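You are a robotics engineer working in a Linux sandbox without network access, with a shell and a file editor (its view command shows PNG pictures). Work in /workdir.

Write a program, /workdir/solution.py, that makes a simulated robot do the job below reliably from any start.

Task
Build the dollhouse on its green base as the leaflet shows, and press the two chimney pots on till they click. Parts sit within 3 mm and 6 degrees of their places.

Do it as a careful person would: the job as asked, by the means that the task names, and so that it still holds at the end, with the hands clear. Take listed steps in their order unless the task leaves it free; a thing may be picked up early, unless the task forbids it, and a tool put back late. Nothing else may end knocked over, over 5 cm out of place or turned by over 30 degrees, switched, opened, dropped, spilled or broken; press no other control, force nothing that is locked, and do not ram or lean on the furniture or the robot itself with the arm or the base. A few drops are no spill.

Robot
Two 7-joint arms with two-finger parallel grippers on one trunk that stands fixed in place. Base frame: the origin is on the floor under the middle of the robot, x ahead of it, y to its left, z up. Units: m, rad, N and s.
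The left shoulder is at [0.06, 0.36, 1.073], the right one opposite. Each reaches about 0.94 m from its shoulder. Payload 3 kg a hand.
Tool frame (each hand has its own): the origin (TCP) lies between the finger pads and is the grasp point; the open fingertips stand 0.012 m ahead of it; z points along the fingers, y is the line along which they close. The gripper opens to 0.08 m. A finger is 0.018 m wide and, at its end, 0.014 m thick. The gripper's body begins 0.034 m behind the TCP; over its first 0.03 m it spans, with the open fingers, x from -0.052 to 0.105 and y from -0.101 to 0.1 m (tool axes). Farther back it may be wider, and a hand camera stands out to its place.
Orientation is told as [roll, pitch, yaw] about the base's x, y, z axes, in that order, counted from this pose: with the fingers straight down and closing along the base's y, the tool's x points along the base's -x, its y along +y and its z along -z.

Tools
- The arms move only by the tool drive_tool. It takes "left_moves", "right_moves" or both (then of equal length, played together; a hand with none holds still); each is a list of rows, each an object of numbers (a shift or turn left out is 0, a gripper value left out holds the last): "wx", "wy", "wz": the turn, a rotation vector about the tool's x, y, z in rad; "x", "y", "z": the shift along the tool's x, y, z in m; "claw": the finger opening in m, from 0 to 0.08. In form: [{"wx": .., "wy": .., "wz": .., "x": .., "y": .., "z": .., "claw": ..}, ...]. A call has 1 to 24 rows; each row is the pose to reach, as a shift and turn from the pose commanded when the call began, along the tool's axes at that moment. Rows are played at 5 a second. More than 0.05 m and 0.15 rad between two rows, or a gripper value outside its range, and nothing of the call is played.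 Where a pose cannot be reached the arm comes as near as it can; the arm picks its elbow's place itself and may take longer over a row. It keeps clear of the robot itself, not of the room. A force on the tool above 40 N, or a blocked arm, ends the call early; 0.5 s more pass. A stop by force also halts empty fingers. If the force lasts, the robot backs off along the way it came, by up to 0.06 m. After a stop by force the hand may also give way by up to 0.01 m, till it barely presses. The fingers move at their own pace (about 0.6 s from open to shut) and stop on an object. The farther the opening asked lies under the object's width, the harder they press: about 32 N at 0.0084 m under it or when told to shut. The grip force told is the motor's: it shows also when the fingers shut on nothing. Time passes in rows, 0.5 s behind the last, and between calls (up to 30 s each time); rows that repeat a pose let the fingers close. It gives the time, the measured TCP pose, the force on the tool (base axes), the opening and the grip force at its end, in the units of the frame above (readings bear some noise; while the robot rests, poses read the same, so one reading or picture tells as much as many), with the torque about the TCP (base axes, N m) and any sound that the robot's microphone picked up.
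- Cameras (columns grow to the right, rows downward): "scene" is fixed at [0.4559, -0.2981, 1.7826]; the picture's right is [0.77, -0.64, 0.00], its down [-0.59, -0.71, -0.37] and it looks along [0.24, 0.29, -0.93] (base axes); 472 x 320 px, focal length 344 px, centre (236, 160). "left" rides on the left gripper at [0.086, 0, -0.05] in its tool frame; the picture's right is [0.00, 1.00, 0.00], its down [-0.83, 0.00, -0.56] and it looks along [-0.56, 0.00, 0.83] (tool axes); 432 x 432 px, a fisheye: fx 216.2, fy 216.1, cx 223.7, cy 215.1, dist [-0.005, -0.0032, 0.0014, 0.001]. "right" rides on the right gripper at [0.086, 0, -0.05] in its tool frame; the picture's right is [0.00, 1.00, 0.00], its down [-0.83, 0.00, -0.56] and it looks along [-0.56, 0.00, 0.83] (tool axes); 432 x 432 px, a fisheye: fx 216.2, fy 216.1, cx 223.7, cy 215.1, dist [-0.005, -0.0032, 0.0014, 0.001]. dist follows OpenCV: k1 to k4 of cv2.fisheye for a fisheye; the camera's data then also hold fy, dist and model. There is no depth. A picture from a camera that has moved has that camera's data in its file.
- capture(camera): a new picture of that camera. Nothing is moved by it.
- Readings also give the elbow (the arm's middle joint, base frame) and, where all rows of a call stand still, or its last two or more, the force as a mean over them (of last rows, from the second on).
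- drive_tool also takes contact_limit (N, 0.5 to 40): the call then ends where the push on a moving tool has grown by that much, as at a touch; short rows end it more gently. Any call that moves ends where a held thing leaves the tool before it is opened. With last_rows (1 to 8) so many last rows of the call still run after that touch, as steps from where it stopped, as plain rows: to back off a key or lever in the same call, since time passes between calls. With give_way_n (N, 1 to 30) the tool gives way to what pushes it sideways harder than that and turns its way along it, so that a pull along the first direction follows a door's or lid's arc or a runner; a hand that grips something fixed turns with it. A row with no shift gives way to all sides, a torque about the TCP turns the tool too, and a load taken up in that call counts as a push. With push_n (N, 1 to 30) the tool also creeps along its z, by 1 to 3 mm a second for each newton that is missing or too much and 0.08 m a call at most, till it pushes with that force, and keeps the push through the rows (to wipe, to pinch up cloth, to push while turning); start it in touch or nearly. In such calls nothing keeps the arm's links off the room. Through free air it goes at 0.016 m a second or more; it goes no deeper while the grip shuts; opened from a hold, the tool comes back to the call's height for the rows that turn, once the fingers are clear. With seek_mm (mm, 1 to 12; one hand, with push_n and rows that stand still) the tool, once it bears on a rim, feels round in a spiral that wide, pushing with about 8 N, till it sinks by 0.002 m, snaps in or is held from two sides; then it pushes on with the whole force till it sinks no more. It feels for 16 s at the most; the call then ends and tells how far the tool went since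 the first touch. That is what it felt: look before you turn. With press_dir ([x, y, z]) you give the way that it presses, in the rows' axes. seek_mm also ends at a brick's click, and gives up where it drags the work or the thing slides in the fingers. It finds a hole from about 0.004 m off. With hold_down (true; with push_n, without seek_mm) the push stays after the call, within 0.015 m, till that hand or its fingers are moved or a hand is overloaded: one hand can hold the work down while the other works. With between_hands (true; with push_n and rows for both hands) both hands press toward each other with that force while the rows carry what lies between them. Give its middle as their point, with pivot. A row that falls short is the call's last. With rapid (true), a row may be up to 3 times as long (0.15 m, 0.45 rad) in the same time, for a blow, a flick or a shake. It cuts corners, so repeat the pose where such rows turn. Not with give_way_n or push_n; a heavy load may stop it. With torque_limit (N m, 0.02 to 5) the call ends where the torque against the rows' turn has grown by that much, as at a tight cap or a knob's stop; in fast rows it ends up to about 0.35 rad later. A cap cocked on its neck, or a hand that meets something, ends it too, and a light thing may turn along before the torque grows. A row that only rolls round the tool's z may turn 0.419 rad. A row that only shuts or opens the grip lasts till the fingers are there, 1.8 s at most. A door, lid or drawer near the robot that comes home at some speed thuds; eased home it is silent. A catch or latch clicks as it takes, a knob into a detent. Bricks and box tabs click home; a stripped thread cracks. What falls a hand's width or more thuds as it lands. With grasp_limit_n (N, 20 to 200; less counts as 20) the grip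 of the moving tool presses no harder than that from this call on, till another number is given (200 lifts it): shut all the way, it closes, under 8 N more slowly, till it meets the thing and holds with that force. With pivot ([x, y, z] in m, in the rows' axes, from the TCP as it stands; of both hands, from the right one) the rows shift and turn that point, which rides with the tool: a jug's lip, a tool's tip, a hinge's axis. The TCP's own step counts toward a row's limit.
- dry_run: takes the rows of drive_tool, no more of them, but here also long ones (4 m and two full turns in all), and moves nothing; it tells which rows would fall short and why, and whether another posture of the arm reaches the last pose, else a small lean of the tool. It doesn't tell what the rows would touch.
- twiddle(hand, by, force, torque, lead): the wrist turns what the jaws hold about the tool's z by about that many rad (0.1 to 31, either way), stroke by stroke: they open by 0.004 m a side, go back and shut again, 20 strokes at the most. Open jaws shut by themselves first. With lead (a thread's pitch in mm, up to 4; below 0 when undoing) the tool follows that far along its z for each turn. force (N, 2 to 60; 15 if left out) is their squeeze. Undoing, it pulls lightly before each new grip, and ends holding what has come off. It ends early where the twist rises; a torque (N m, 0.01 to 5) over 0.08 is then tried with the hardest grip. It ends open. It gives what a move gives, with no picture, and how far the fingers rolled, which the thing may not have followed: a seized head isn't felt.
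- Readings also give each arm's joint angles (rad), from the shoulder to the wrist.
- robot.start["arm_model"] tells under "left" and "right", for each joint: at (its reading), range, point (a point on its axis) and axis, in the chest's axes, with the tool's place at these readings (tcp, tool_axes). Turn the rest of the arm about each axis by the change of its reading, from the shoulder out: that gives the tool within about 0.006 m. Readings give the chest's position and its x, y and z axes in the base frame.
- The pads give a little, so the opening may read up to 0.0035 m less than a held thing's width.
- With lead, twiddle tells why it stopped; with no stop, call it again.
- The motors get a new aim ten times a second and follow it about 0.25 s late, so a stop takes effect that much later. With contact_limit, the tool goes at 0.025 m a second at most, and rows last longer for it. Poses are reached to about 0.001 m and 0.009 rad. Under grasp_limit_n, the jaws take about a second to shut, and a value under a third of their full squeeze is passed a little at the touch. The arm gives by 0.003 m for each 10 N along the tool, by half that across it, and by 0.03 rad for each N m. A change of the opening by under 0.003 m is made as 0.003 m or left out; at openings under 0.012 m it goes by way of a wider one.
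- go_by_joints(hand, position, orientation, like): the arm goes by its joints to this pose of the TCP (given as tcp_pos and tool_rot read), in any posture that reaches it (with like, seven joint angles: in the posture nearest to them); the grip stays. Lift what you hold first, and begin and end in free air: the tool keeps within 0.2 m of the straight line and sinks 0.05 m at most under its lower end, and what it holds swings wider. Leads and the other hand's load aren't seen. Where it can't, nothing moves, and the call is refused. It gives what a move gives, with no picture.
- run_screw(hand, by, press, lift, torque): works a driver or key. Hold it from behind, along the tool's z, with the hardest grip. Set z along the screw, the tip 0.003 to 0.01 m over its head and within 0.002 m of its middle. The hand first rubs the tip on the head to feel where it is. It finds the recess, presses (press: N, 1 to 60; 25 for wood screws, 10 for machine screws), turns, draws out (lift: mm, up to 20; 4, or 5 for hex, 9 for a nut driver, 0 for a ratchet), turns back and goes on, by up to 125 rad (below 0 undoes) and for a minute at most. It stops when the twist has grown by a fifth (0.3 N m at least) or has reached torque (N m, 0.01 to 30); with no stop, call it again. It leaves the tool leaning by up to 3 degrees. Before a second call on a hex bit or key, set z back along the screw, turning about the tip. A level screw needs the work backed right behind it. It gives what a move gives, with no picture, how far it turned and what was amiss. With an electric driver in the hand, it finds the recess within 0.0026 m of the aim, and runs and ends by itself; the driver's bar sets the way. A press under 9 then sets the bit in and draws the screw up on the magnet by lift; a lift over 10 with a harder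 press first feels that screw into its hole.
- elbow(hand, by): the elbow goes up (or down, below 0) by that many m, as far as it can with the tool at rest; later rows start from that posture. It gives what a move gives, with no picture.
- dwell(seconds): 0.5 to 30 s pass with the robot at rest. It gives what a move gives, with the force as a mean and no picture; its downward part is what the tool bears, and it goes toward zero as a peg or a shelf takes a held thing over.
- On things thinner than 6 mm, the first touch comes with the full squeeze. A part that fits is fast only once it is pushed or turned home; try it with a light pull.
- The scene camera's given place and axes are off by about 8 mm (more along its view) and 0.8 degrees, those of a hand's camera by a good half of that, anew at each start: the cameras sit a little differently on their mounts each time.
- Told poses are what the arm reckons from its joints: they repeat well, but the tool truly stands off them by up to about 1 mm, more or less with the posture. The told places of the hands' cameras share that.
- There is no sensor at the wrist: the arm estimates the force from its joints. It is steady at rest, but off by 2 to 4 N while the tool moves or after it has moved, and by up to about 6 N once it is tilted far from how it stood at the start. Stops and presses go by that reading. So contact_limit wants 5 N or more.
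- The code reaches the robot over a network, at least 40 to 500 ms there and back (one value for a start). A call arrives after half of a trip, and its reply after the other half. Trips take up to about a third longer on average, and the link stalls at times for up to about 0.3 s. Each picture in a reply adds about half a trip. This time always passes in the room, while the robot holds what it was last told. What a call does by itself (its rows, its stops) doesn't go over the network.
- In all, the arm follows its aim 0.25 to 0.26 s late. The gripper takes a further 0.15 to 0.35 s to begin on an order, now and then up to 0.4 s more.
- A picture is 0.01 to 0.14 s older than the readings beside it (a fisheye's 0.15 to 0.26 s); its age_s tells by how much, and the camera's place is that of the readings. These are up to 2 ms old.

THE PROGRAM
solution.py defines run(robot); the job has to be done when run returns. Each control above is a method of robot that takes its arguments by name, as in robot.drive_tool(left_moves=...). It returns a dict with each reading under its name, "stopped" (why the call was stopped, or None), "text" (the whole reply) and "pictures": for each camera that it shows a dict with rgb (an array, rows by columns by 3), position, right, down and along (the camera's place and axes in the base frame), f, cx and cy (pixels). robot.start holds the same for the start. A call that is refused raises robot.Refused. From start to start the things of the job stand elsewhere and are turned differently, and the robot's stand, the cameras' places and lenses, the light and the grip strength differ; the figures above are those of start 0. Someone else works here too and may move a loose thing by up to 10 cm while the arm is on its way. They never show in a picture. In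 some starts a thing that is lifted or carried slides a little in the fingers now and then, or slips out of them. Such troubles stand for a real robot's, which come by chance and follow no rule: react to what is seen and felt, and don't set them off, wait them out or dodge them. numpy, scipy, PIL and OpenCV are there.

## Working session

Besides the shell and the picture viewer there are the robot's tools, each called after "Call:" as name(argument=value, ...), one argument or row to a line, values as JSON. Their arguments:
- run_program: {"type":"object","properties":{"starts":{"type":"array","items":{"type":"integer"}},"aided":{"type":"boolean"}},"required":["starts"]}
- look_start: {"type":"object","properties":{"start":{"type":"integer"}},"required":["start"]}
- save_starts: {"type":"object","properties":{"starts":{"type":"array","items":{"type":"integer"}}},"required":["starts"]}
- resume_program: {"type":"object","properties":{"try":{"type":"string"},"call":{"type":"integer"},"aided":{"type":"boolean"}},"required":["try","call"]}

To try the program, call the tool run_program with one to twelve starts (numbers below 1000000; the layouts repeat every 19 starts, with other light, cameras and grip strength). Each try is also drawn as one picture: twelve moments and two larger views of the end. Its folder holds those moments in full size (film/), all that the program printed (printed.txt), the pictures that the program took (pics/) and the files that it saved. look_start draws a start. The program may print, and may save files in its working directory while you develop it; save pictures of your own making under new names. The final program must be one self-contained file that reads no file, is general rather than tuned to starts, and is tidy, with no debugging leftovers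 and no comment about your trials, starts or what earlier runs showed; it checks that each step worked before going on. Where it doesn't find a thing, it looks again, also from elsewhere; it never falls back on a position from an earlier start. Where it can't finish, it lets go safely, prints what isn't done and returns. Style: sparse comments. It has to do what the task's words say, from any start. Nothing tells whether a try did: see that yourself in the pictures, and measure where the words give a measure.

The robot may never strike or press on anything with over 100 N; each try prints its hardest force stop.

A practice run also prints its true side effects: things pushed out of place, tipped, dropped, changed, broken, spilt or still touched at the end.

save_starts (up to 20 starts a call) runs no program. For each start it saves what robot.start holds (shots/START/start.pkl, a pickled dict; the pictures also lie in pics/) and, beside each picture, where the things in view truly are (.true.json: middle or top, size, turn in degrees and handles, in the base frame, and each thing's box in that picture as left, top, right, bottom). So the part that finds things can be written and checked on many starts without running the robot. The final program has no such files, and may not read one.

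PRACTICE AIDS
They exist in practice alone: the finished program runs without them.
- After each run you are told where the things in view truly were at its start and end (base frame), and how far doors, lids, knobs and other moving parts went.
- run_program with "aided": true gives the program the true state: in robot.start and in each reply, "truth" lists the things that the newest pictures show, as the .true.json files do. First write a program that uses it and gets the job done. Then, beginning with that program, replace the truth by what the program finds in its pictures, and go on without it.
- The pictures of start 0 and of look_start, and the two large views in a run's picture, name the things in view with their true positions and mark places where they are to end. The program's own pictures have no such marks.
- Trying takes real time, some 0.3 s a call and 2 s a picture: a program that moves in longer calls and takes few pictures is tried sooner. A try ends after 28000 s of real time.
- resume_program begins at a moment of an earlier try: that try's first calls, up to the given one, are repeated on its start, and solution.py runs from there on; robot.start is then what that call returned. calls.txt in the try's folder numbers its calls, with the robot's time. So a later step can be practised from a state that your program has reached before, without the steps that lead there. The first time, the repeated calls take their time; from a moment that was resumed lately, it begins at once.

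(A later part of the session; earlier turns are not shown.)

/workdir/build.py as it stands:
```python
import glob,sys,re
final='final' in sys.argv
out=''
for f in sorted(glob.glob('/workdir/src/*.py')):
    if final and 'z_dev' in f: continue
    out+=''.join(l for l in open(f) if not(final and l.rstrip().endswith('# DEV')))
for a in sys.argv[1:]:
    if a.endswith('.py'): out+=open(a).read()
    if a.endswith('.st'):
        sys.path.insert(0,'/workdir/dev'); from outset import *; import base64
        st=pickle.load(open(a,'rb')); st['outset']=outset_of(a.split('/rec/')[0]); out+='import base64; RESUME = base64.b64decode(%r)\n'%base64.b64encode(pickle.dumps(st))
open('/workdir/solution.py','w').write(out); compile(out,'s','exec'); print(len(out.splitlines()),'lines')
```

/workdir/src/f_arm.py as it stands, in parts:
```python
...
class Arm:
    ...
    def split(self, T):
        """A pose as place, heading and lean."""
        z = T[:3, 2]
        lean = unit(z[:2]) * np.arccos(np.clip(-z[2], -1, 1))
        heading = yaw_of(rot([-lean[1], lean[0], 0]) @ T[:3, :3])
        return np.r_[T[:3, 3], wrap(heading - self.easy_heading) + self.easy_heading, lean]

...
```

Call:
run_program(
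  starts=[800,801,802,803],
)

```text
start 800: the program ran to its end; ended at 2016 s after 515 calls; force stops 0; side effects: none; picture: runs/027_start800/film.png
truly, at the start (base frame, m): house base middle [0.815, -0.023, 0.729], turned -94.0 degrees; staircase middle [0.849, -0.452, 0.764], turned -90.0 degrees; door wall middle [0.835, 0.303, 0.769], turned -93.0 degrees; toy door middle [0.777, 0.408, 0.756], turned -93.0 degrees; toy window middle [0.773, 0.34, 0.746], turned -93.0 degrees; side wall middle [0.621, 0.402, 0.769], turned 14.0 degrees; inner wall middle [0.631, 0.365, 0.769], turned 14.0 degrees; side wall middle [0.64, 0.328, 0.769], turned 14.0 degrees; house floor middle [0.625, 0.03, 0.742], turned -102.0 degrees; window wall middle [0.885, 0.3, 0.769], turned -93.0 degrees; toy window middle [0.77, 0.272, 0.746], turned -93.0 degrees; toy window middle [0.767, 0.204, 0.746], turned -93.0 degrees; side wall middle [0.649, 0.291, 0.769], turned 14.0 degrees; inner wall middle [0.659, 0.254, 0.769], turned 14.0 degrees; side wall middle [0.668, 0.217, 0.769], turned 14.0 degrees; house floor middle [0.821, -0.259, 0.742], turned -86.0 degrees
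truly, at the end (base frame, m): house base middle [0.754, 0.022, 0.729], turned -102.0 degrees; staircase middle [0.747, -0.004, 0.768], turned -103.0 degrees; door wall middle [0.8, 0.012, 0.773], turned -102.0 degrees; toy door middle [0.81, 0.059, 0.776], turned -102.0 degrees; toy window middle [0.773, 0.34, 0.746], turned -93.0 degrees; side wall middle [0.621, 0.402, 0.769], turned 14.0 degrees; inner wall middle [0.631, 0.365, 0.769], turned 14.0 degrees; side wall middle [0.638, 0.337, 0.769], turned 14.0 degrees; house floor middle [0.625, 0.03, 0.742], turned -102.0 degrees; window wall middle [0.885, 0.3, 0.769], turned -93.0 degrees; toy window middle [0.77, 0.272, 0.746], turned -93.0 degrees; toy window middle [0.789, -0.034, 0.786], turned -102.0 degrees; side wall middle [0.625, 0.308, 0.769], turned 12.0 degrees; inner wall middle [0.66, 0.25, 0.769], turned 14.0 degrees; side wall middle [0.732, -0.066, 0.773], turned -12.0 degrees; house floor middle [0.821, -0.259, 0.742], turned -86.0 degrees
Stopped: the side wall could not be set. Not done: side wall, inner wall, floor, window wall, window, window, side wall, side wall, inner wall, floor, roof, chimney pot, chimney pot

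start 801: the program ran to its end; ended at 871 s after 422 calls; force stops 0; side effects: none; picture: runs/027_start801/film.png
truly, at the start (base frame, m): house base middle [0.804, -0.037, 0.729], turned -91.0 degrees; staircase middle [0.837, -0.437, 0.764], turned -90.0 degrees; door wall middle [0.845, 0.289, 0.769], turned -90.0 degrees; toy door middle [0.782, 0.391, 0.756], turned -90.0 degrees; toy window middle [0.782, 0.323, 0.746], turned -90.0 degrees; side wall middle [0.629, 0.335, 0.769], turned 12.0 degrees; inner wall middle [0.637, 0.298, 0.769], turned 12.0 degrees; side wall middle [0.645, 0.26, 0.769], turned 12.0 degrees; house floor middle [0.618, -0.015, 0.742], turned -97.0 degrees; window wall middle [0.895, 0.289, 0.769], turned -90.0 degrees; toy window middle [0.782, 0.255, 0.746], turned -90.0 degrees; toy window middle [0.782, 0.187, 0.746], turned -90.0 degrees; side wall middle [0.653, 0.223, 0.769], turned 12.0 degrees; inner wall middle [0.661, 0.186, 0.769], turned 12.0 degrees; side wall middle [0.67, 0.149, 0.769], turned 12.0 degrees; house floor middle [0.823, -0.272, 0.742], turned -89.0 degrees
truly, at the end (base frame, m): house base middle [0.749, 0.016, 0.729], turned -97.0 degrees; staircase middle [0.745, -0.01, 0.768], turned -98.0 degrees; door wall middle [0.796, 0.01, 0.773], turned -97.0 degrees; toy door middle [0.802, 0.058, 0.776], turned -97.0 degrees; toy window middle [0.803, 0.057, 0.865], turned -98.0 degrees; side wall middle [0.759, 0.106, 0.852], turned -8.0 degrees; inner wall middle [0.747, 0.016, 0.852], turned -8.0 degrees; side wall middle [0.734, -0.074, 0.852], turned -8.0 degrees; house floor middle [0.751, 0.016, 0.812], turned -98.0 degrees; window wall middle [0.796, 0.009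, 0.852], turned -98.0 degrees; toy window middle [0.79, -0.038, 0.865], turned -98.0 degrees; toy window middle [0.79, -0.038, 0.786], turned -97.0 degrees; side wall middle [0.758, 0.107, 0.773], turned -7.0 degrees; inner wall middle [0.747, 0.017, 0.773], turned -7.0 degrees; side wall middle [0.734, -0.074, 0.773], turned -7.0 degrees; house floor middle [0.75, 0.015, 0.891], turned -98.0 degrees
The dollhouse is built and both pots have clicked.

start 802: the program ran to its end; ended at 1002 s after 457 calls; force stops 0; side effects: none; picture: runs/027_start802/film.png
truly, at the start (base frame, m): house base middle [0.84, -0.014, 0.729], turned -93.0 degrees; staircase middle [0.946, -0.457, 0.764], turned -126.0 degrees; door wall middle [0.845, 0.294, 0.769], turned -72.0 degrees; toy door middle [0.755, 0.372, 0.756], turned -72.0 degrees; toy window middle [0.775, 0.307, 0.746], turned -72.0 degrees; side wall middle [0.642, 0.393, 0.769], turned -3.0 degrees; inner wall middle [0.64, 0.355, 0.769], turned -3.0 degrees; side wall middle [0.638, 0.317, 0.769], turned -3.0 degrees; house floor middle [0.646, 0.021, 0.742], turned -94.0 degrees; window wall middle [0.893, 0.309, 0.769], turned -72.0 degrees; toy window middle [0.796, 0.243, 0.746], turned -72.0 degrees; toy window middle [0.816, 0.178, 0.746], turned -72.0 degrees; side wall middle [0.636, 0.28, 0.769], turned -3.0 degrees; inner wall middle [0.635, 0.242, 0.769], turned -3.0 degrees; side wall middle [0.633, 0.204, 0.769], turned -3.0 degrees; house floor middle [0.833, -0.258, 0.742], turned -92.0 degrees
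truly, at the end (base frame, m): house base middle [0.774, 0.019, 0.729], turned -97.0 degrees; staircase middle [0.77, -0.008, 0.768], turned -96.0 degrees; door wall middle [0.821, 0.013, 0.773], turned -97.0 degrees; side wall middle [0.781, 0.11, 0.852], turned -6.0 degrees; inner wall middle [0.771, 0.019, 0.852], turned -6.0 degrees; side wall middle [0.761, -0.071, 0.852], turned -6.0 degrees; house floor middle [0.775, 0.019, 0.812], turned -96.0 degrees; side wall middle [0.782, 0.11, 0.773], turned -6.0 degrees; inner wall middle [0.771, 0.019, 0.773], turned -6.0 degrees; side wall middle [0.761, -0.071, 0.773], turned -6.0 degrees; house roof middle [0.771, 0.02, 0.925], turned -96.0 degrees; chimney pot middle [0.764, -0.048, 0.966], turned -45.0 degrees; chimney pot middle [0.779, 0.087, 0.966], turned 23.0 degrees; wall holder middle [0.637, 0.296, 0.727], turned -93.0 degrees; board rest middle [0.649, -0.242, 0.729], turned -98.0 degrees; pram body middle [0.659, -0.653, 0.745], turned -90.0 degrees
The dollhouse is built and both pots have clicked.

start 803: the program ran to its end; ended at 898 s after 426 calls; force stops 0; side effects: none; picture: runs/027_start803/film.png
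truly, at the start (base frame, m): house base middle [0.809, 0.001, 0.729], turned -93.0 degrees; staircase middle [0.839, -0.427, 0.764], turned -81.0 degrees; door wall middle [0.878, 0.273, 0.769], turned -92.0 degrees; toy door middle [0.818, 0.377, 0.756], turned -92.0 degrees; toy window middle [0.816, 0.309, 0.746], turned -92.0 degrees; side wall middle [0.695, 0.373, 0.769], turned -16.0 degrees; inner wall middle [0.684, 0.337, 0.769], turned -16.0 degrees; side wall middle [0.674, 0.3, 0.769], turned -16.0 degrees; house floor middle [0.647, -0.026, 0.742], turned -80.0 degrees; window wall middle [0.928, 0.272, 0.769], turned -92.0 degrees; toy window middle [0.814, 0.241, 0.746], turned -92.0 degrees; toy window middle [0.812, 0.173, 0.746], turned -92.0 degrees; side wall middle [0.663, 0.264, 0.769], turned -16.0 degrees; inner wall middle [0.653, 0.227, 0.769], turned -16.0 degrees; side wall middle [0.642, 0.191, 0.769], turned -16.0 degrees; house floor middle [0.829, -0.264, 0.742], turned -98.0 degrees
truly, at the end (base frame, m): house base middle [0.787, 0.021, 0.729], turned -93.0 degrees; staircase middle [0.784, -0.006, 0.768], turned -92.0 degrees; door wall middle [0.834, 0.019, 0.773], turned -93.0 degrees; side wall middle [0.79, 0.112, 0.852], turned -3.0 degrees; inner wall middle [0.784, 0.021, 0.852], turned -3.0 degrees; side wall middle [0.779, -0.069, 0.852], turned -4.0 degrees; house floor middle [0.788, 0.021, 0.812], turned -93.0 degrees; side wall middle [0.789, 0.112, 0.773], turned -3.0 degrees; inner wall middle [0.784, 0.021, 0.773], turned -2.0 degrees; side wall middle [0.779, -0.07, 0.773], turned -3.0 degrees; house roof middle [0.784, 0.022, 0.925], turned -93.0 degrees; chimney pot middle [0.78, -0.046, 0.966], turned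 92.0 degrees; chimney pot middle [0.788, 0.089, 0.966], turned 66.0 degrees; wall holder middle [0.668, 0.28, 0.727], turned -106.0 degrees; board rest middle [0.666, -0.275, 0.729], turned -97.0 degrees; pram body middle [0.659, -0.653, 0.745], turned -90.0 degrees
The dollhouse is built and both pots have clicked.
```

View /workdir/runs/027_start800/film.png

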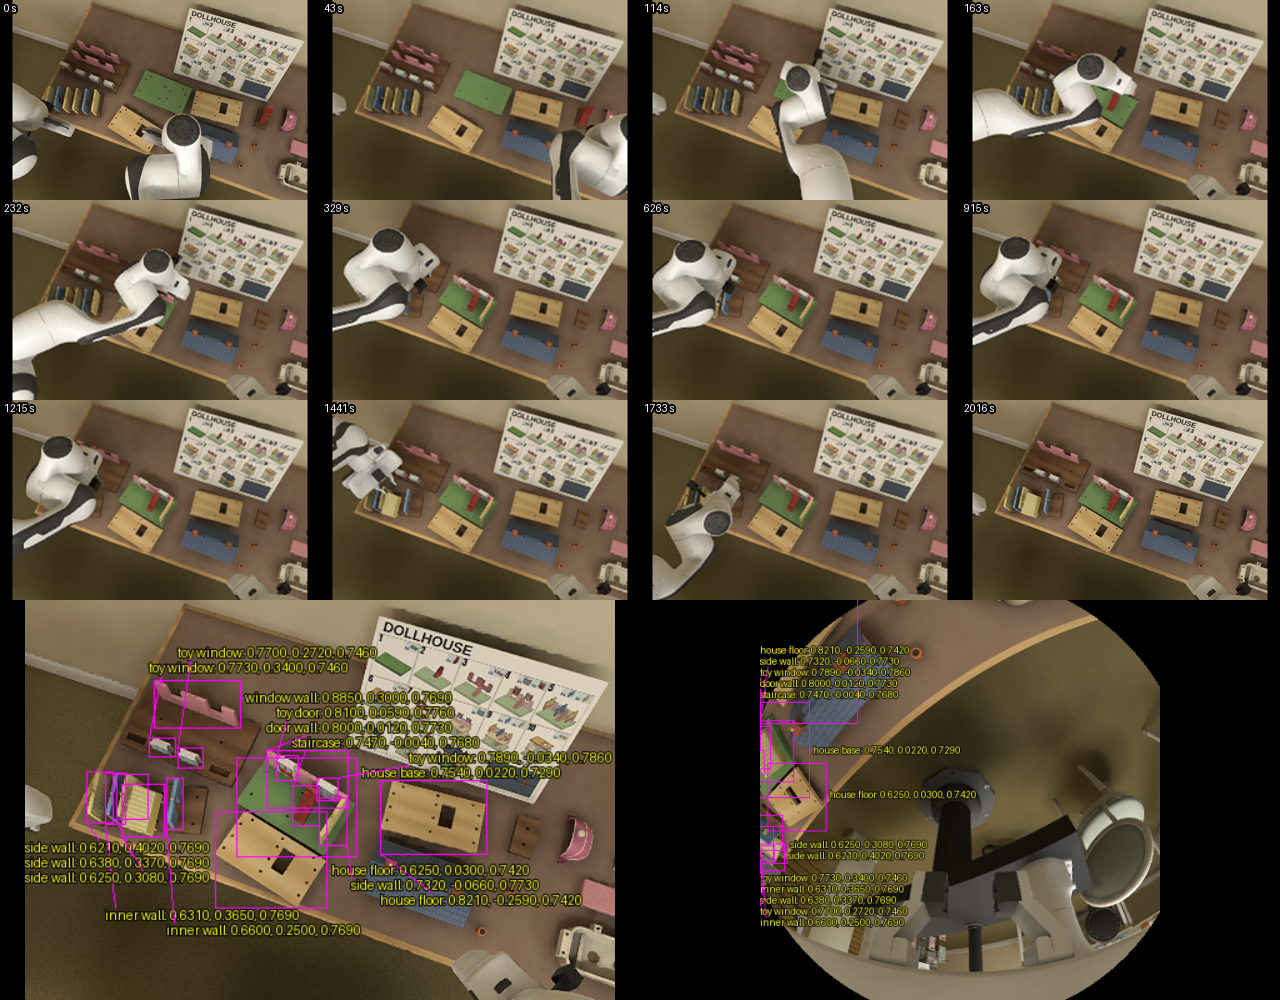

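```bash
cd /workdir/runs/027_start800; ls; ls pics | wc -l; cat printed.txt | head -30; sed -n 130,230p calls.txt | cut -c1-200
```

```text
calls.txt
film
film.png
pics
printed.txt
solution.py
406
Stopped: the side wall could not be set. Not done: side wall, inner wall, floor, window wall, window, window, side wall, side wall, inner wall, floor, roof, chimney pot, chimney pot
130 284.0 s drive_tool
131 286.6 s drive_tool
132 286.7 s capture
133 289.0 s drive_tool
134 290.6 s drive_tool
135 292.2 s drive_tool
136 294.0 s drive_tool
137 297.2 s drive_tool
138 297.4 s capture
139 301.7 s drive_tool
140 301.8 s capture
141 306.8 s drive_tool
142 306.9 s capture
143 310.6 s drive_tool
144 310.7 s capture
145 328.9 s drive_tool
146 333.3 s drive_tool
147 333.4 s capture
148 339.1 s drive_tool
149 343.6 s drive_tool
150 343.7 s capture
151 348.8 s drive_tool
152 348.9 s capture
153 352.6 s drive_tool
154 352.7 s capture
155 384.7 s drive_tool
156 384.8 s capture
157 388.5 s drive_tool
158 388.6 s capture
159 394.4 s drive_tool
160 395.2 s drive_tool
161 395.3 s capture
162 399.0 s drive_tool
163 399.1 s capture
164 433.7 s drive_tool
165 433.9 s capture
166 440.3 s drive_tool
167 443.9 s drive_tool
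168 444.1 s capture
169 448.3 s drive_tool
170 448.4 s capture
171 453.5 s drive_tool
172 453.6 s capture
173 457.9 s drive_tool
174 458.0 s capture
175 480.6 s drive_tool
176 485.8 s drive_tool
177 485.9 s capture
178 491.6 s drive_tool
179 496.1 s drive_tool
180 496.2 s capture
181 501.3 s drive_tool
182 501.4 s capture
183 505.1 s drive_tool
184 505.2 s capture
185 536.9 s drive_tool
186 537.0 s capture
187 540.6 s drive_tool
188 540.8 s capture
189 546.4 s drive_tool
190 547.3 s drive_tool
191 547.4 s capture
192 551.1 s drive_tool
193 551.2 s capture
194 581.5 s drive_tool
195 584.1 s drive_tool
196 584.2 s capture
197 588.7 s drive_tool
198 588.8 s capture
199 593.1 s drive_tool
200 593.2 s capture
201 599.0 s drive_tool
202 599.9 s drive_tool
203 600.0 s capture
204 603.7 s drive_tool
205 603.8 s capture
206 626.0 s drive_tool
207 631.2 s drive_tool
208 631.3 s capture
209 637.0 s drive_tool
210 641.4 s drive_tool
211 641.5 s capture
212 646.6 s drive_tool
213 646.7 s capture
214 650.4 s drive_tool
215 650.5 s capture
216 684.6 s drive_tool
217 684.7 s capture
218 688.4 s drive_tool
219 688.5 s capture
220 694.2 s drive_tool
221 695.1 s drive_tool
222 695.2 s capture
223 698.9 s drive_tool
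224 699.0 s capture
225 716.3 s drive_tool
226 716.5 s capture
227 723.1 s drive_tool
228 727.5 s drive_tool
229 727.6 s capture
230 731.9 s drive_tool
```

```bash
cd /workdir; python build.py; cat dev/story.sh dev/rec.py dev/look.py dev/show.py dev/stray.py
```

```text
1962 lines
#!/bin/bash
# one line per drop: what happened till the next step
for d in /workdir/runs/$1*; do echo -n "== ${d##*start}"; awk '
/DROP/{ on=1; s=$0; sub(/.*DROP [0-9]+ /,"",s); sub(/ rest.*/,"",s); gsub(/ +/," ",s); printf "\n %s %s DROP %s", $2,$3,s; next}
/####/{ if(on) printf " OK"; on=0; next}
/END/{ s=$0; sub(/.*END /,"",s); printf " END %s",substr(s,10,28); on=0; next}
!on{next}
/track/{ s=$0; sub(/.*track [a-z ]+/,"",s); gsub(/ +/," ",s); if($3!=lv) printf " | %s T%s",$3,s; next}
/==/{ s=$0; sub(/.*== /,"",s); n=split(s,a," "); sub(/.*lean /,"L",s); sub(/ cost /,"c",s); gsub(/ +/," ",s); sub(/skew \[ ?-?0\. +-?0\. +-?[03]\.1? ?\]/,"",s); printf " P%s",s; next}
/HANDOVER/{printf " H"; next} /DRAG/{printf " DRAG"; next} /IN LINE/{printf " INLINE"; next} /MISS/{printf " MISS"; next} /TURNED/{printf " TURN"; next} /LAY/{printf " LAY"; next} /RECHECK/{printf " RECHECK"; next} /UNWIND/{printf " UNW"; next} /STOP/{printf " s"; next} /SLID/{printf " SLID"}
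' $d/log.txt; echo; done
from lib import *
class FR:
    def __init__(s): s.start={k+'_'+n:v for k in('left','right') for n,v in dict(tcp_pos=[0,0,0],tool_rot=[0,0,0],contact_force=[0,0,0],width=0,**{'joint angles':[0]*7}).items()}
trace=lambda *a:None
import lib; lib.trace=trace
def load(run,n,post=True):
    run=run if '/' in run else '/workdir/runs/'+run
    d=pickle.load(open('%s/rec/%03d.pk'%(run,n),'rb')); st=d['state']; f='%s/rec/%03d.post'%(run,n)
    if post and os.path.exists(f): st=pickle.load(open(f,'rb'))
    b=Builder(FR()); lib._restore(b,st)
    for a in (b.left,b.right):
        a.T,a.width=st['arms'][a.side][2:4]; a.load=next((x for x in b.scene.world if x.carrier is a.hold),None)
    arm=getattr(b,d['side']); v=View(d['pic'],arm,arm.body()); v.name='%d %s'%(n,d['label']); v.truth=d['truth']
    return b,arm,v
def edges_of(b,v,bodies=None):
    E=[e for e in (Edges(v,x,b.scene.world) for x in bodies or b.scene.world if x.shape.solids[0].colour!='brown') if len(e.local)]
    for e in E: e.scan(4)
    return E
if __name__=='__main__':
    run=sys.argv[1]; ims=[]; s=2; crop=(0,0,432,380); raw=False
    for a in sys.argv[2:]:
        if a[0]=='s': s=int(a[1:])
        elif a[0]=='c': crop=eval(a[1:])
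        elif a=='raw': raw=not raw
        else:
            b,arm,v=load(run,int(a)); ims.append(draw(v,[] if raw else edges_of(b,v),s,crop))
    save('/workdir/v/a.png',tile(ims,min(len(ims),max(1,1800//ims[0].shape[1]))))
from show import *
ims=[]
for a in sys.argv[1:]:
    run,k=a.split(':'); run=glob.glob('/workdir/runs/*_start'+run)[-1].split('/')[-1] if len(run)==3 else run
    b,arm,v=load(run,int(k)); v.name=a; ims.append(draw(v,edges_of(b,v,[x for x in b.scene.world if x.stray]) if any(x.stray for x in b.scene.world) else [],2,(66,30,366,300)))
save('/workdir/v/a.png',tile(ims,3))
from plan_t import *
import lib
CASES={'600':('025_start600',19,9),'602':('025_start602',152,None),'603':('025_start603',49,10),'607':('025_start607',152,None),'611':('025_start611',109,11),'604':('025_start604',202,None)}
def idx_of(run,k):
    i=None
    for l in open('/workdir/runs/%s/log.txt'%run):
        m=re.search(r' v(\d+) DROP (\d+)',l)
        if m and int(m[1])<k: i=int(m[2])
    return i
def get(run,k,nv=4):
    f='/tmp/case_%s_%d.pk'%(run,k); b,arm,views,part=case(run,k,idx_of(run,k),nv)
    part.rest=part.T
    if os.path.exists(f): part.T=pickle.load(open(f,'rb'))
    else:
        ok=track_down(part,views,b.scene,apply(views[0].T,(0,0,0.25))[:2]); print(ok); pickle.dump(part.T,open(f,'wb'))
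    part.stray=True; b.start_over=lambda arm:print('START OVER')
    return b,views,part
if __name__=='__main__':
    ims=[]
    for n,(run,k,_) in CASES.items():
        b,views,part=get(run,k); v=views[0]; e=Edges(v,part,b.scene.world); e.scan(4); v.name=n
        ims.append(draw(v,[e],2,(70,30,370,300)))
    save('/workdir/v/a.png',tile(ims,3))
from drops import *
import lib
lib.DEV['quiet']=True
def case(run,k,idx,nv=4):
    b,arm,v=load(run,k); views=[]
    for n in range(k-nv+1,k+1):
        _,a,v=load(run,n); v.arm=arm; views.append(v)
    from outset import outset_of; lib._outset(b,*outset_of('/workdir/runs/'+run))
    return b,arm,views,(b.scene.loose+b.scene.riders)[idx]
def overlay(b,part,views,W,s=2):
    ims=[]
    for v in views:
        e=Edges(v,part,W); E=[e]*bool(len(e.local))
        for e in E: e.scan(4)
        c=np.clip(v.project(apply(part.T,part.shape.middle)).astype(int),70,362); ims.append(draw(v,E,s,(c[0]-70,c[1]-60,c[0]+70,c[1]+60)))
    return ims
if __name__=='__main__':
    ims=[]
    for a in sys.argv[1:]:
        run,_,which=a.partition(':')
        for j,(k,idx,name,h) in enumerate(cases(run)):
            if which and str(j) not in which: continue
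            b,arm,views,part=case(run,k,idx); home=part.T; t=time.time()
            W=[x for x in b.scene.world if x is not part]
            sh=track_down(part,views,W,apply(part.T,part.shape.middle)[:2]); W=W+[part]
            print(run[-3:],j,name,'%.2f'%sh,'mid',apply(part.T,part.shape.middle).round(3).tolist(),'up',part.T[2,:3].round(2),'moved %.0f'%(misfit(part,home)*1e3),'%.0fs'%(time.time()-t),flush=True)
            for v in views: v.name='%s %d %.2f'%(run[-3:],j,sh)
            ims+=overlay(b,part,views[1::2],W)
    save('/workdir/v/a.png',tile(ims,6))
```

Call:
run_program(
  starts=[800],
)

```text
start 800: the program ran to its end; ended at 733 s after 330 calls; force stops 0; side effects: house wall01 on the floor; picture: runs/028_start800/film.png
truly, at the start (base frame, m): house base middle [0.815, -0.023, 0.729], turned -94.0 degrees; staircase middle [0.849, -0.452, 0.764], turned -90.0 degrees; door wall middle [0.835, 0.303, 0.769], turned -93.0 degrees; toy door middle [0.777, 0.408, 0.756], turned -93.0 degrees; toy window middle [0.773, 0.34, 0.746], turned -93.0 degrees; side wall middle [0.621, 0.402, 0.769], turned 14.0 degrees; inner wall middle [0.631, 0.365, 0.769], turned 14.0 degrees; side wall middle [0.64, 0.328, 0.769], turned 14.0 degrees; house floor middle [0.625, 0.03, 0.742], turned -102.0 degrees; window wall middle [0.885, 0.3, 0.769], turned -93.0 degrees; toy window middle [0.77, 0.272, 0.746], turned -93.0 degrees; toy window middle [0.767, 0.204, 0.746], turned -93.0 degrees; side wall middle [0.649, 0.291, 0.769], turned 14.0 degrees; inner wall middle [0.659, 0.254, 0.769], turned 14.0 degrees; side wall middle [0.668, 0.217, 0.769], turned 14.0 degrees; house floor middle [0.821, -0.259, 0.742], turned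 -86.0 degrees
truly, at the end (base frame, m): house base middle [0.752, 0.022, 0.729], turned -102.0 degrees; staircase middle [0.745, -0.004, 0.768], turned -103.0 degrees; door wall middle [0.798, 0.012, 0.773], turned -102.0 degrees; toy window middle [0.809, 0.059, 0.865], turned -102.0 degrees; side wall middle [0.769, 0.111, 0.852], turned -12.0 degrees; side wall middle [0.731, -0.066, 0.852], turned -12.0 degrees; house floor middle [0.754, 0.022, 0.813], turned -102.0 degrees; window wall middle [0.799, 0.012, 0.852], turned -102.0 degrees; toy window middle [0.789, -0.035, 0.865], turned -102.0 degrees; side wall middle [0.769, 0.111, 0.773], turned -12.0 degrees; inner wall middle [0.749, 0.022, 0.773], turned -12.0 degrees; side wall middle [0.73, -0.067, 0.773], turned -12.0 degrees; house floor middle [0.821, -0.259, 0.742], turned -86.0 degrees; house roof middle [0.681, -0.271, 0.767], turned -90.0 degrees; chimney pot middle [0.628, -0.414, 0.732], turned -107.0 degrees; chimney pot middle [0.727, -0.449, 0.732], turned -60.0 degrees
Stopped: the inner wall is not to be found. Not done: inner wall, floor, roof, chimney pot, chimney pot
```

```bash
cd /workdir; bash dev/story.sh 028; grep -n -B12 -A30 DROP runs/028_start800/log.txt | cut -c1-220; for f in runs/0*/log.txt; do case $f in *025_*|*026_*) continue;; esac; grep -H DROP $f | cut -c1-150; done
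```

```text
== 800
 c287 v90 DROP inner wall hand [0.659 0.261 0.907] | v94 T0.08 [0.628 0.364 0.76 ] up [ 0.01 -0.03 1. ] | v98 T0.08 [0.635 0.364 0.769] up [ 0.05 0.12 -0.99] | v102 T0.19 [0.619 0.36 0.768] up [-0.21 0.93 -0.29] | v106 T0.07 [0.627 0.37 0.765] up [ 0.04 -0.01 -1. ] END the inner wall is not to be 
171-  550 c273 v86   off [-0.3 -0.8 10.4|0 1 -5]
172-  553 c275 v87 see base 0.61/379 [-0.1 -0.1 -0.1|-1 1 0] held 0.60/61 [-0.3 0.1 0.1|-0 -3 2]
173-  553 c275 v87   off [-0.2 0.4 11.4|1 0 -5]
174-  556 c276 v87   height 0.8 [-1.4  0.   4.2]
175-  560 c279 v88 see base 0.61/503 [0.2 0.2 0.0|0 0 2]
176-  560 c279 v88   check 0.74 [0.0 0.8 0.6|11 0 5]
177-  560 c279 v88 #### step 13 cpu 96
178-  560 c279 v88 == inner wall left lean 5 cost 0.4
179-  565 c281 v89 see short rack 0.76/97 [-0.1 -0.6 -0.9|1 -0 1]
180-  569 c284 v90 see short rack 0.78/128 [0.4 0.4 0.8|1 0 -2]
181-  571 c285 v90   grip 8.0 [-0.2 0.9 -0.8|3 4 5]
182-  574 c287 v90   STOP stopped in row 7 (left hand): the held thing left the tool [-0.3 -0.9  0.2]
183:  574 c287 v90 DROP 21 inner wall hand [0.659 0.261 0.907] rest [0.63  0.365 0.77 ]
184-  576 c288 v90   TEXT heard: thud, thud
185-  579 c289 v90   TEXT heard: thud
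186-  593 c296 v94    guess 0.31 [0.478 0.28  0.881] [-0.9 -0.1 -0.4]
187-  593 c296 v94    guess 0.29 [0.481 0.228 0.878] [ 0.9  0.  -0.3]
188-  593 c296 v94    guess 0.29 [0.476 0.258 0.878] [ 0.9 -0.1  0.4]
189-  593 c296 v94    guess 0.28 [0.485 0.288 0.883] [0.9 0.3 0.1]
190-  593 c296 v94    guess 0.28 [0.485 0.219 0.879] [-0.9  0.4  0.2]
191-  593 c296 v94   track inner wall 0.08 [0.628 0.364 0.76 ] up [ 0.01 -0.03  1.  ]
192-  636 c306 v98    guess 0.24 [0.489 0.105 0.895] [ 0.9 -0.3  0.2]
193-  636 c306 v98    guess 0.24 [0.489 0.106 0.882] [0.9 0.1 0.4]
194-  636 c306 v98    guess 0.24 [0.478 0.148 0.896] [ 1.  -0.   0.2]
195-  636 c306 v98    guess 0.23 [0.487 0.15  0.908] [ 1.  -0.2 -0. ]
196-  636 c306 v98    guess 0.23 [0.487 0.104 0.895] [ 1.  -0.   0.2]
197-  636 c306 v98   track inner wall 0.08 [0.635 0.364 0.769] up [ 0.05  0.12 -0.99]
198-  671 c315 v102    guess 0.39 [ 0.592 -0.028  0.911] [ 0.9 -0.2 -0.3]
199-  671 c315 v102    guess 0.39 [ 0.575 -0.031  0.904] [-0.9  0.  -0.3]
200-  671 c315 v102    guess 0.38 [ 0.59  -0.028  0.91 ] [ 0.9 -0.3  0.1]
201-  671 c315 v102    guess 0.38 [ 0.582 -0.007  0.908] [ 0.9  0.3 -0. ]
202-  671 c315 v102    guess 0.38 [ 0.577 -0.016  0.905] [ 0.9  0.  -0.4]
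203-  671 c315 v102   track inner wall 0.19 [0.619 0.36  0.768] up [-0.21  0.93 -0.29]
204-  707 c325 v106    guess 0.21 [0.581 0.473 0.919] [-0.9  0.4  0.1]
205-  707 c325 v106    guess 0.21 [0.596 0.439 0.925] [-0.9 -0.3 -0.2]
206-  707 c325 v106    guess 0.21 [0.588 0.433 0.921] [0.9 0.3 0. ]
207-  707 c325 v106    guess 0.21 [0.582 0.425 0.911] [ 0.9  0.2 -0.3]
208-  707 c325 v106    guess 0.21 [0.582 0.438 0.922] [ 0.9  0.3 -0.3]
209-  707 c325 v106   track inner wall 0.07 [0.627 0.37  0.765] up [ 0.04 -0.01 -1.  ]
210-  707 c325 v106 END Trouble('the inner wall is not to be found')
runs/019_start207/log.txt:  370 c182 v57 DROP floor hand [0.608 0.028 0.865] picked at [0.609 0.028 0.749]
runs/020_start300/log.txt:  118 c46 v19 DROP 9 staircase h 10 home [ 0.864 -0.422  0.763]
runs/020_start300/log.txt:  150 c63 v25 DROP 7 chimney pot h 5 home [ 0.794 -0.435  0.732]
runs/020_start300/log.txt:  254 c136 v43 DROP 12 door h 11 home [0.804 0.407 0.755]
runs/020_start300/log.txt:  287 c154 v49 DROP 16 side wall h 35 home [0.704 0.228 0.768]
runs/020_start300/log.txt:  318 c172 v55 DROP 10 door wall h 32 home [0.862 0.303 0.768]
runs/020_start301/log.txt:  126 c46 v19 DROP 9 staircase h 10 home [ 0.88  -0.466  0.764]
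runs/020_start301/log.txt:  170 c65 v25 DROP 7 chimney pot h 5 home [ 0.724 -0.447  0.732]
runs/020_start301/log.txt:  292 c138 v43 DROP 12 door h 11 home [0.782 0.401 0.755]
runs/020_start301/log.txt:  326 c156 v49 DROP 16 side wall h 35 home [0.646 0.198 0.769]
runs/020_start301/log.txt:  360 c174 v55 DROP 10 door wall h 32 home [0.834 0.292 0.769]
runs/020_start302/log.txt:  120 c46 v19 DROP 9 staircase h 10 home [ 0.841 -0.422  0.764]
runs/020_start302/log.txt:  161 c65 v25 DROP 7 chimney pot h 5 home [ 0.755 -0.447  0.732]
runs/020_start302/log.txt:  270 c137 v43 DROP 12 door h 11 home [0.777 0.402 0.756]
runs/020_start302/log.txt:  303 c155 v49 DROP 16 side wall h 35 home [0.631 0.228 0.769]
runs/020_start302/log.txt:  335 c173 v55 DROP 10 door wall h 32 home [0.84  0.3   0.769]
runs/020_start303/log.txt:  114 c46 v19 DROP 9 staircase h 10 home [ 0.835 -0.461  0.765]
runs/020_start303/log.txt:  150 c63 v25 DROP 1 floor h 5 home [ 0.834 -0.265  0.743]
runs/020_start303/log.txt:  182 c81 v31 DROP 12 door h 11 home [0.765 0.365 0.755]
runs/020_start303/log.txt:  213 c99 v37 DROP 16 side wall h 35 home [0.631 0.234 0.768]
runs/020_start303/log.txt:  243 c117 v43 DROP 10 door wall h 32 home [0.854 0.286 0.769]
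runs/020_start304/log.txt:  110 c46 v19 DROP 9 staircase h 10 home [ 0.894 -0.454  0.764]
runs/020_start304/log.txt:  139 c63 v25 DROP 7 chimney pot h 5 home [ 0.819 -0.484  0.732]
runs/020_start304/log.txt:  171 c80 v31 DROP 1 floor h 11 home [ 0.817 -0.264  0.742]
runs/020_start304/log.txt:  202 c98 v37 DROP 12 door h 35 home [0.786 0.396 0.755]
runs/020_start304/log.txt:  230 c115 v43 DROP 16 side wall h 32 home [0.65  0.208 0.768]
runs/020_start304/log.txt:  256 c132 v49 DROP 10 door wall h 15 home [0.845 0.292 0.768]
runs/020_start305/log.txt:  106 c46 v19 DROP 9 staircase h 10 home [ 0.89  -0.45   0.764]
runs/020_start305/log.txt:  184 c87 v29 DROP 7 chimney pot h 5 home [ 0.802 -0.467  0.732]
runs/020_start305/log.txt:  272 c160 v47 DROP 12 door h 11 home [0.754 0.37  0.756]
runs/020_start305/log.txt:  298 c178 v53 DROP 16 side wall h 35 home [0.628 0.239 0.769]
runs/020_start305/log.txt:  325 c196 v59 DROP 10 door wall h 32 home [0.825 0.272 0.768]
runs/022_start403/log.txt:  587 c261 v82 DROP 18 side wall hand [0.622 0.318 0.931] rest [0.638 0.318 0.769]
runs/022_start411/log.txt:  180 c66 v24 DROP 10 door wall hand [0.834 0.083 0.91 ] rest [0.819 0.284 0.768]
runs/024_start501/log.txt:  518 c239 v74 DROP 14 window hand [0.787 0.258 0.897] rest [0.787 0.258 0.745]
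runs/024_start502/log.txt:  496 c214 v68 DROP 15 window hand [0.819 0.126 0.968] rest [0.775 0.345 0.745]
runs/024_start503/log.txt:  118 c40 v15 DROP 9 staircase hand [ 0.873 -0.431  0.865] rest [ 0.883 -0.455  0.763]
runs/024_start504/log.txt:  744 c388 v120 DROP 8 chimney pot hand [ 0.693 -0.41   0.845] rest [ 0.684 -0.46   0.732]
runs/028_start800/log.txt:  574 c287 v90 DROP 21 inner wall hand [0.659 0.261 0.907] rest [0.63  0.365 0.77 ]
```

```bash
cd /workdir/runs/027_start800; ls pics | sed -n '84,130p' | grep png | tr '\n' ' '; cat pics/$(ls pics | grep json | sed -n 45p); cat ../../dev/lib.py ../../dev/plan_t.py ../../dev/outset.py ../../dev/drops.py
```

```text
147_left.png 149_left.png 154_left.png 156_left.png 159_left.png 166_left.png 168_left.png 170_left.png 173_left.png 177_left.png 180_left.png 183_left.png 185_left.png 188_left.png 190_left.png 193_left.png 195_left.png 198_left.png 201_left.png 203_left.png 205_left.png 208_left.png 212_left.png 215_left.png {"position": [0.7172, 0.3069, 0.9135], "right": [0.2357, -0.9719, -0.0043], "down": [-0.8852, -0.2164, 0.4118], "along": [-0.4011, -0.0932, -0.9113], "f": 216.2, "cx": 223.7, "cy": 215.1, "fy": 216.1, "dist": [-0.005, -0.0032, 0.0014, 0.001], "model": "fisheye", "age_s": 0.205}import pickle,glob,os,sys,time
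_src=''.join(open(f).read() for f in sorted(glob.glob('/workdir/src/*.py')))
exec(compile(_src,'src','exec'))
np.set_printoptions(precision=2,suppress=True,linewidth=170)
class FA:
    def __init__(s): s.mount_error=np.zeros(6); s.tint=np.zeros(3)
FINGERS=lambda w: Shape([Solid('other',[(x,s*(w/2+y),z) for x in(-11,11) for y,z in((-1,14),(16,14),(27,-25),(27,-36),(-1,-36))]) for s in(-1,1)])
def loadv(f,arm):
    d=pickle.load(open(f,'rb')); v=View(d['pic'],arm); v.name=os.path.basename(f)[:-4]; v.truth=d.get('truth')
    v.hand=Body('hand',FINGERS(d.get('w',0.08)*1e3),v.told@inv(MOUNT)); return v
def save(p,im): cv2.imwrite(p,np.ascontiguousarray(im[:,:,::-1]))
def tile(ims,cols):
    h=max(i.shape[0] for i in ims); w=max(i.shape[1] for i in ims)
    M=np.zeros((h*((len(ims)+cols-1)//cols),w*cols,3),np.uint8)
    for k,i in enumerate(ims): M[k//cols*h:k//cols*h+i.shape[0],k%cols*w:k%cols*w+i.shape[1]]=i
    return M
def draw(v,edges,s=2,crop=None,found=False):
    im=cv2.resize(v.rgb.astype(np.uint8),None,fx=s,fy=s,interpolation=cv2.INTER_CUBIC)
    for e in edges:
        if e.view is not v: continue
        px,gap,b=e.match(0.8)
        for p,g,bb,a in zip(px,gap,b,e.across):
            q=((p+0.5)*s-0.5)*16
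            cv2.circle(im,tuple(int(x) for x in q.round()),12,(0,255,255) if bb>0.5 else (255,0,255),-1,cv2.LINE_AA,4)
    if crop is not None: im=im[max(0,crop[1])*s:crop[3]*s,max(0,crop[0])*s:crop[2]*s]
    im=im.copy(); cv2.putText(im,getattr(v,'name',''),(3,14),0,0.5,(255,255,0)); return im
def around(v,body,pad=12):
    p=v.project(apply(body.T,body.shape.corners)); return [int(x) for x in np.r_[p.min(0)-pad,p.max(0)+pad]]
def ortho(v,o,ex,ey,w,h,res=0.0002,grid=0.01):
    a,b=np.meshgrid((np.arange(int(round(w/res)))+.5)*res,(np.arange(int(round(h/res)))+.5)*res)
    uv=v.project(np.array(o)+a[...,None]*np.array(ex)+b[...,None]*np.array(ey)).astype(np.float32)
    im=cv2.remap(v.rgb.astype(np.uint8),uv,None,cv2.INTER_CUBIC)
    if grid:
        n=int(round(grid/res))
        for dx in (-1,0):
            for dy in (-1,0): im[n+dx::n,n+dy::n]=(0,255,255)
    return im
def from_truth(truth):
    out=[]
    for t in truth:
        n=t['name']; x,y,z=t['centre']; yaw=np.radians(t['yaw']); foot=t['foot_top_z'][0]
        sh={'house base':BASE,'house floor':FLOOR,'door wall':DOOR_WALL,'window wall':WINDOW_WALL,'side wall':SIDE_WALL,'inner wall':INNER_WALL,'toy door':DOOR,'toy window':WINDOW,'staircase':globals().get('STAIRS')}[n]
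        if sh is None: continue
        if n in('side wall','inner wall'): yaw-=np.pi/2
        out.append(Body(n,sh,flat(x,y,foot-sh.low[2],yaw)))
    return out
def planes_report(E,shape,free_bodies):
    """LSQ for plane offsets (tied when coplanar), per-body pose and a brightness bias"""
    key=lambda n,p:(tuple(np.round(n,2)+0.0),round(float(n@p)*1e3,1))
    idx={};rows=[];rhs=[];W=[]
    bs=[b for b in free_bodies if b.shape is shape]
    for e in E:
        if e.body.shape is not shape: continue
        px,gap,bel=e.match(1.2); T=e.body.T
        pull=np.column_stack([((e.view.project(e.points+1e-5*a)-px)*e.across).sum(1) for a in np.eye(3)])/1e-5@T[:3,:3]*1e-3
        con=np.tanh((sample(e.view.rgb,px-2*e.across).sum(1)-sample(e.view.rgb,px+2*e.across).sum(1))/150)
        for i,k in enumerate(e.index):
            r={'bias':con[i]}; p=shape.points[k]
            if shape.is_hole[k]:
                c=np.round((p+shape.face_b[k]*(0.005 if shape is POT else 0.0031))*1e3)
                r[('hx',c[0],c[1])]=pull[i,0]; r[('hy',c[0],c[1])]=pull[i,1]; r['hr']=-pull[i]@shape.face_b[k]; r[key(UP,p)]=pull[i,2]
            else:
                M=inv(np.array([shape.face_a[k],shape.face_b[k],shape.tangents[k]]))
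                rnd=len(shape.solids[shape.owner[k]].planes)>12
                for j,n in enumerate((shape.face_a[k],shape.face_b[k])):
                    kk=key(n,p) if not rnd or abs(n[2])>.99 else ('round',int(shape.owner[k]),round(n[2],1)+0.)
                    r[kk]=r.get(kk,0)+pull[i]@M[:,j]
            b=bs.index(e.body)
            r[('p',b,0)]=pull[i,0]; r[('p',b,1)]=pull[i,1]; r[('p',b,2)]=np.cross(p,pull[i])[2]*10
            rows.append({idx.setdefault(a,len(idx)):x for a,x in r.items()}); rhs.append(gap[i]); W.append(bel[i]*e.weight[i])
    A=np.zeros((len(rows),len(idx)))
    for i,r in enumerate(rows): A[i,list(r)]=list(r.values())
    W=np.array(W); H=A.T@(A*W[:,None])+np.diag([0.01 if k[0]=='p' else 0.5 for k in idx]); x=np.linalg.solve(H,A.T@(W*np.array(rhs))); n=(A!=0).T@W
    out=[]
    for k,i in sorted(idx.items(),key=str):
        if k[0]=='p' or n[i]<8: continue
        if isinstance(k[0],tuple):
            a=int(np.argmax(np.abs(k[0])))
            if abs(k[0][a])>.99: out.append('%s%s %.1f>%.1f'%('+-'[int(k[0][a]<0)],'xyz'[a],k[1]*k[0][a],(k[1]+x[i])*k[0][a]))
            else: out.append('%s %.1f%+.1f'%([float(q) for q in k[0]],k[1],x[i]))
        else: out.append('%s %+.2f'%(k if isinstance(k,str) else ' '.join(str(q) for q in k),x[i]))
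    return '; '.join(out)
from stray import *
class Stop(Exception): pass
def dry(b,step,part):
    t=time.time(); out=[]; d=lambda p:'%.1f w%.0f %s'%(p.cost,p.grasp.width*1e3,(p.hold[:3,3]*1e3).round())
    def take(arm,plan):
        arm.T=part.T@plan.grasp.pose; arm.load=part; arm.grasp=plan.grasp
    def pick(arm,p,plan):
        out.append('%s %s skew %.1f'%(arm.side,d(plan),norm(twist_between(plan.grasp.pose,plan.hold)[3:]))); take(arm,plan); return True
    def ho(g,tk,plan):
        out.append(d(plan)); g.load=None; tk.T=part.T@plan.hold; tk.load=part; tk.grasp=plan.grasp; return True
    b.pick,b.hand_over=pick,ho
    try: b.fetch(step)
    except Trouble as e: out.append('FAIL '+str(e))
    for a in b.arms: a.load=None
    return ' > '.join(out)+' %.0fs'%(time.time()-t)
def prepare(b,part):
    k=next(k for k,s in enumerate(b.steps) if part in s.parts); S=b.scene
    if k: b.base.T=plan_site(b.left,b.right,b.base,[x for x in S.world if x is not part])[-1]
    for s in b.steps[:k]:
        p=[x for x in s.parts if not x.seated and x is not part][0]; p.carrier,p.local,p.seated=b.base,s.seat,True
        if p not in S.world: S.world.append(p)
    b.steps=b.steps[k:]; return b.steps[0]
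if __name__=='__main__':
    for a in sys.argv[1:]:
        run,_,which=a.partition(':')
        if which.startswith('v'):
            _,_,idx=which.partition(','); b,arm,views,part=case(run,int(which[1:].split(',')[0]),int(idx)); W=[x for x in b.scene.world if x is not part]
            ok=track_down(part,views,W,middle_of(part)[:2]); part.stray=True
            print(run[-3:],part.name,ok,part.T[2,:3].round(2),dry(b,b.steps[0],part),flush=True); continue
        for j,(k,idx,name,h) in enumerate(cases(run)):
            if which and str(j) not in which: continue
            b,arm,views,part=case(run,k,idx); W=[x for x in b.scene.world if x is not part]
            ok=track_down(part,views,W,middle_of(part)[:2]); b.scene.world=W+[part]; part.stray=True
            print(run[-3:],j,name,ok,part.T[2,:3].round(2),dry(b,prepare(b,part),part),flush=True)
import pickle,cv2,os
def outset_of(run):
    pics=[]
    while not os.path.exists(run+'/rec/step00.st'): run=open(run+'/origin').read().strip()
    for n in range(28):
        d=pickle.load(open('%s/rec/%03d.pk'%(run,n),'rb'))
        if d['label']!='survey': break
        pics.append((d['side'],{k:(cv2.imencode('.jpg',v[:,:,:3],[1,97])[1] if k=='rgb' else v) for k,v in d['pic'].items()}))
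    return pics,pickle.load(open(run+'/rec/step00.st','rb'))
from rec import *
import re
def cases(run):
    for l in open('/workdir/runs/%s/log.txt'%run):
        m=re.search(r' v(\d+) DROP (\d+) (.*) h (\d+)',l)
        if m: yield int(m[1]),int(m[2]),m[3],int(m[4])
if __name__=='__main__':
    ims=[]
    for run in sys.argv[2:]:
        for k,idx,name,h in cases(run):
            b,arm,v=load(run,k-int(sys.argv[1])); p=(b.scene.loose+b.scene.riders)[idx]; c=v.project(apply(p.T,p.shape.middle)).astype(int); c=np.clip(c,75,357)
            v.name='%s %s'%(run[-3:],name); ims.append(draw(v,[],2,(c[0]-75,c[1]-65,c[0]+75,c[1]+65)))
    save('/workdir/v/a.png',tile(ims,6))
```

```bash
cd /workdir/runs/027_start800; ls pics | grep png | tr '\n' ' ' | cut -c1-2400; python - <<'E'
import cv2,glob,numpy as np
fs=sorted(glob.glob('pics/*_left.png'))
n=[f for f in fs if int(f.split('/')[1][:3])>=147][:12]
ims=[]
for f in n:
    im=cv2.imread(f)[30:330,60:380].copy(); cv2.putText(im,f[5:8],(3,14),0,0.5,(0,255,255)); ims.append(im)
cv2.imwrite('/workdir/v/a.png',np.vstack([np.hstack(ims[k:k+4]) for k in (0,4,8)]))
E
```

```text
000_left.png 000_right.png 000_scene.png 006_left.png 008_left.png 011_left.png 013_left.png 016_left.png 018_left.png 021_left.png 026_right.png 028_right.png 031_right.png 033_right.png 036_right.png 038_right.png 041_right.png 044_right.png 047_right.png 053_right.png 058_right.png 062_right.png 070_right.png 074_left.png 078_left.png 083_left.png 087_left.png 092_left.png 095_left.png 098_left.png 103_left.png 107_left.png 113_left.png 115_left.png 119_left.png 123_left.png 128_left.png 132_left.png 135_left.png 138_left.png 142_left.png 147_left.png 149_left.png 154_left.png 156_left.png 159_left.png 166_left.png 168_left.png 170_left.png 173_left.png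 177_left.png 180_left.png 183_left.png 185_left.png 188_left.png 190_left.png 193_left.png 195_left.png 198_left.png 201_left.png 203_left.png 205_left.png 208_left.png 212_left.png 215_left.png 217_left.png 219_left.png 222_left.png 224_left.png 227_left.png 229_left.png 233_left.png 235_left.png 237_left.png 240_left.png 242_left.png 246_left.png 249_left.png 251_left.png 253_left.png 256_left.png 258_left.png 261_left.png 263_left.png 265_left.png 269_left.png 271_left.png 273_left.png 275_left.png 279_left.png 282_left.png 284_left.png 286_left.png 289_left.png 291_left.png 294_left.png 296_left.png 298_left.png 301_left.png 308_left.png 310_left.png 312_left.png 314_left.png 318_left.png 321_left.png 323_left.png 325_left.png 328_left.png 330_left.png 333_left.png 335_left.png 340_right.png 343_right.png 351_left.png 353_left.png 355_left.png 357_left.png 360_left.png 364_left.png 366_left.png 368_left.png 370_left.png 372_left.png 375_left.png 378_left.png 381_left.png 383_left.png 385_left.png 387_left.png 389_left.png 393_left.png 396_left.png 398_left.png 400_left.png 402_left.png 404_left.png 408_left.png 410_left.png 413_left.png 415_left.png 417_left.png 419_left.png 421_left.png 425_left.png 428_left.png 430_left.png 432_left.png 434_left.png 436_left.png 439_left.png 441_left.png 445_left.png 447_left.png 449_left.png 451_left.png 453_left.png 456_left.png 459_left.png 461_left.png 463_left.png 466_left.png 468_left.png 471_left.png 473_left.png 475_left.png 478_left.png 480_left.png 482_left.png 484_left.png 488_left.png 491_left.png 493_left.png 495_left.png 497_left.png 499_left.png 502_left.png 504_left.png 508_left.png 510_left.png 512_left.png 514_left.png 516_left.png 519_left.png 522_
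```

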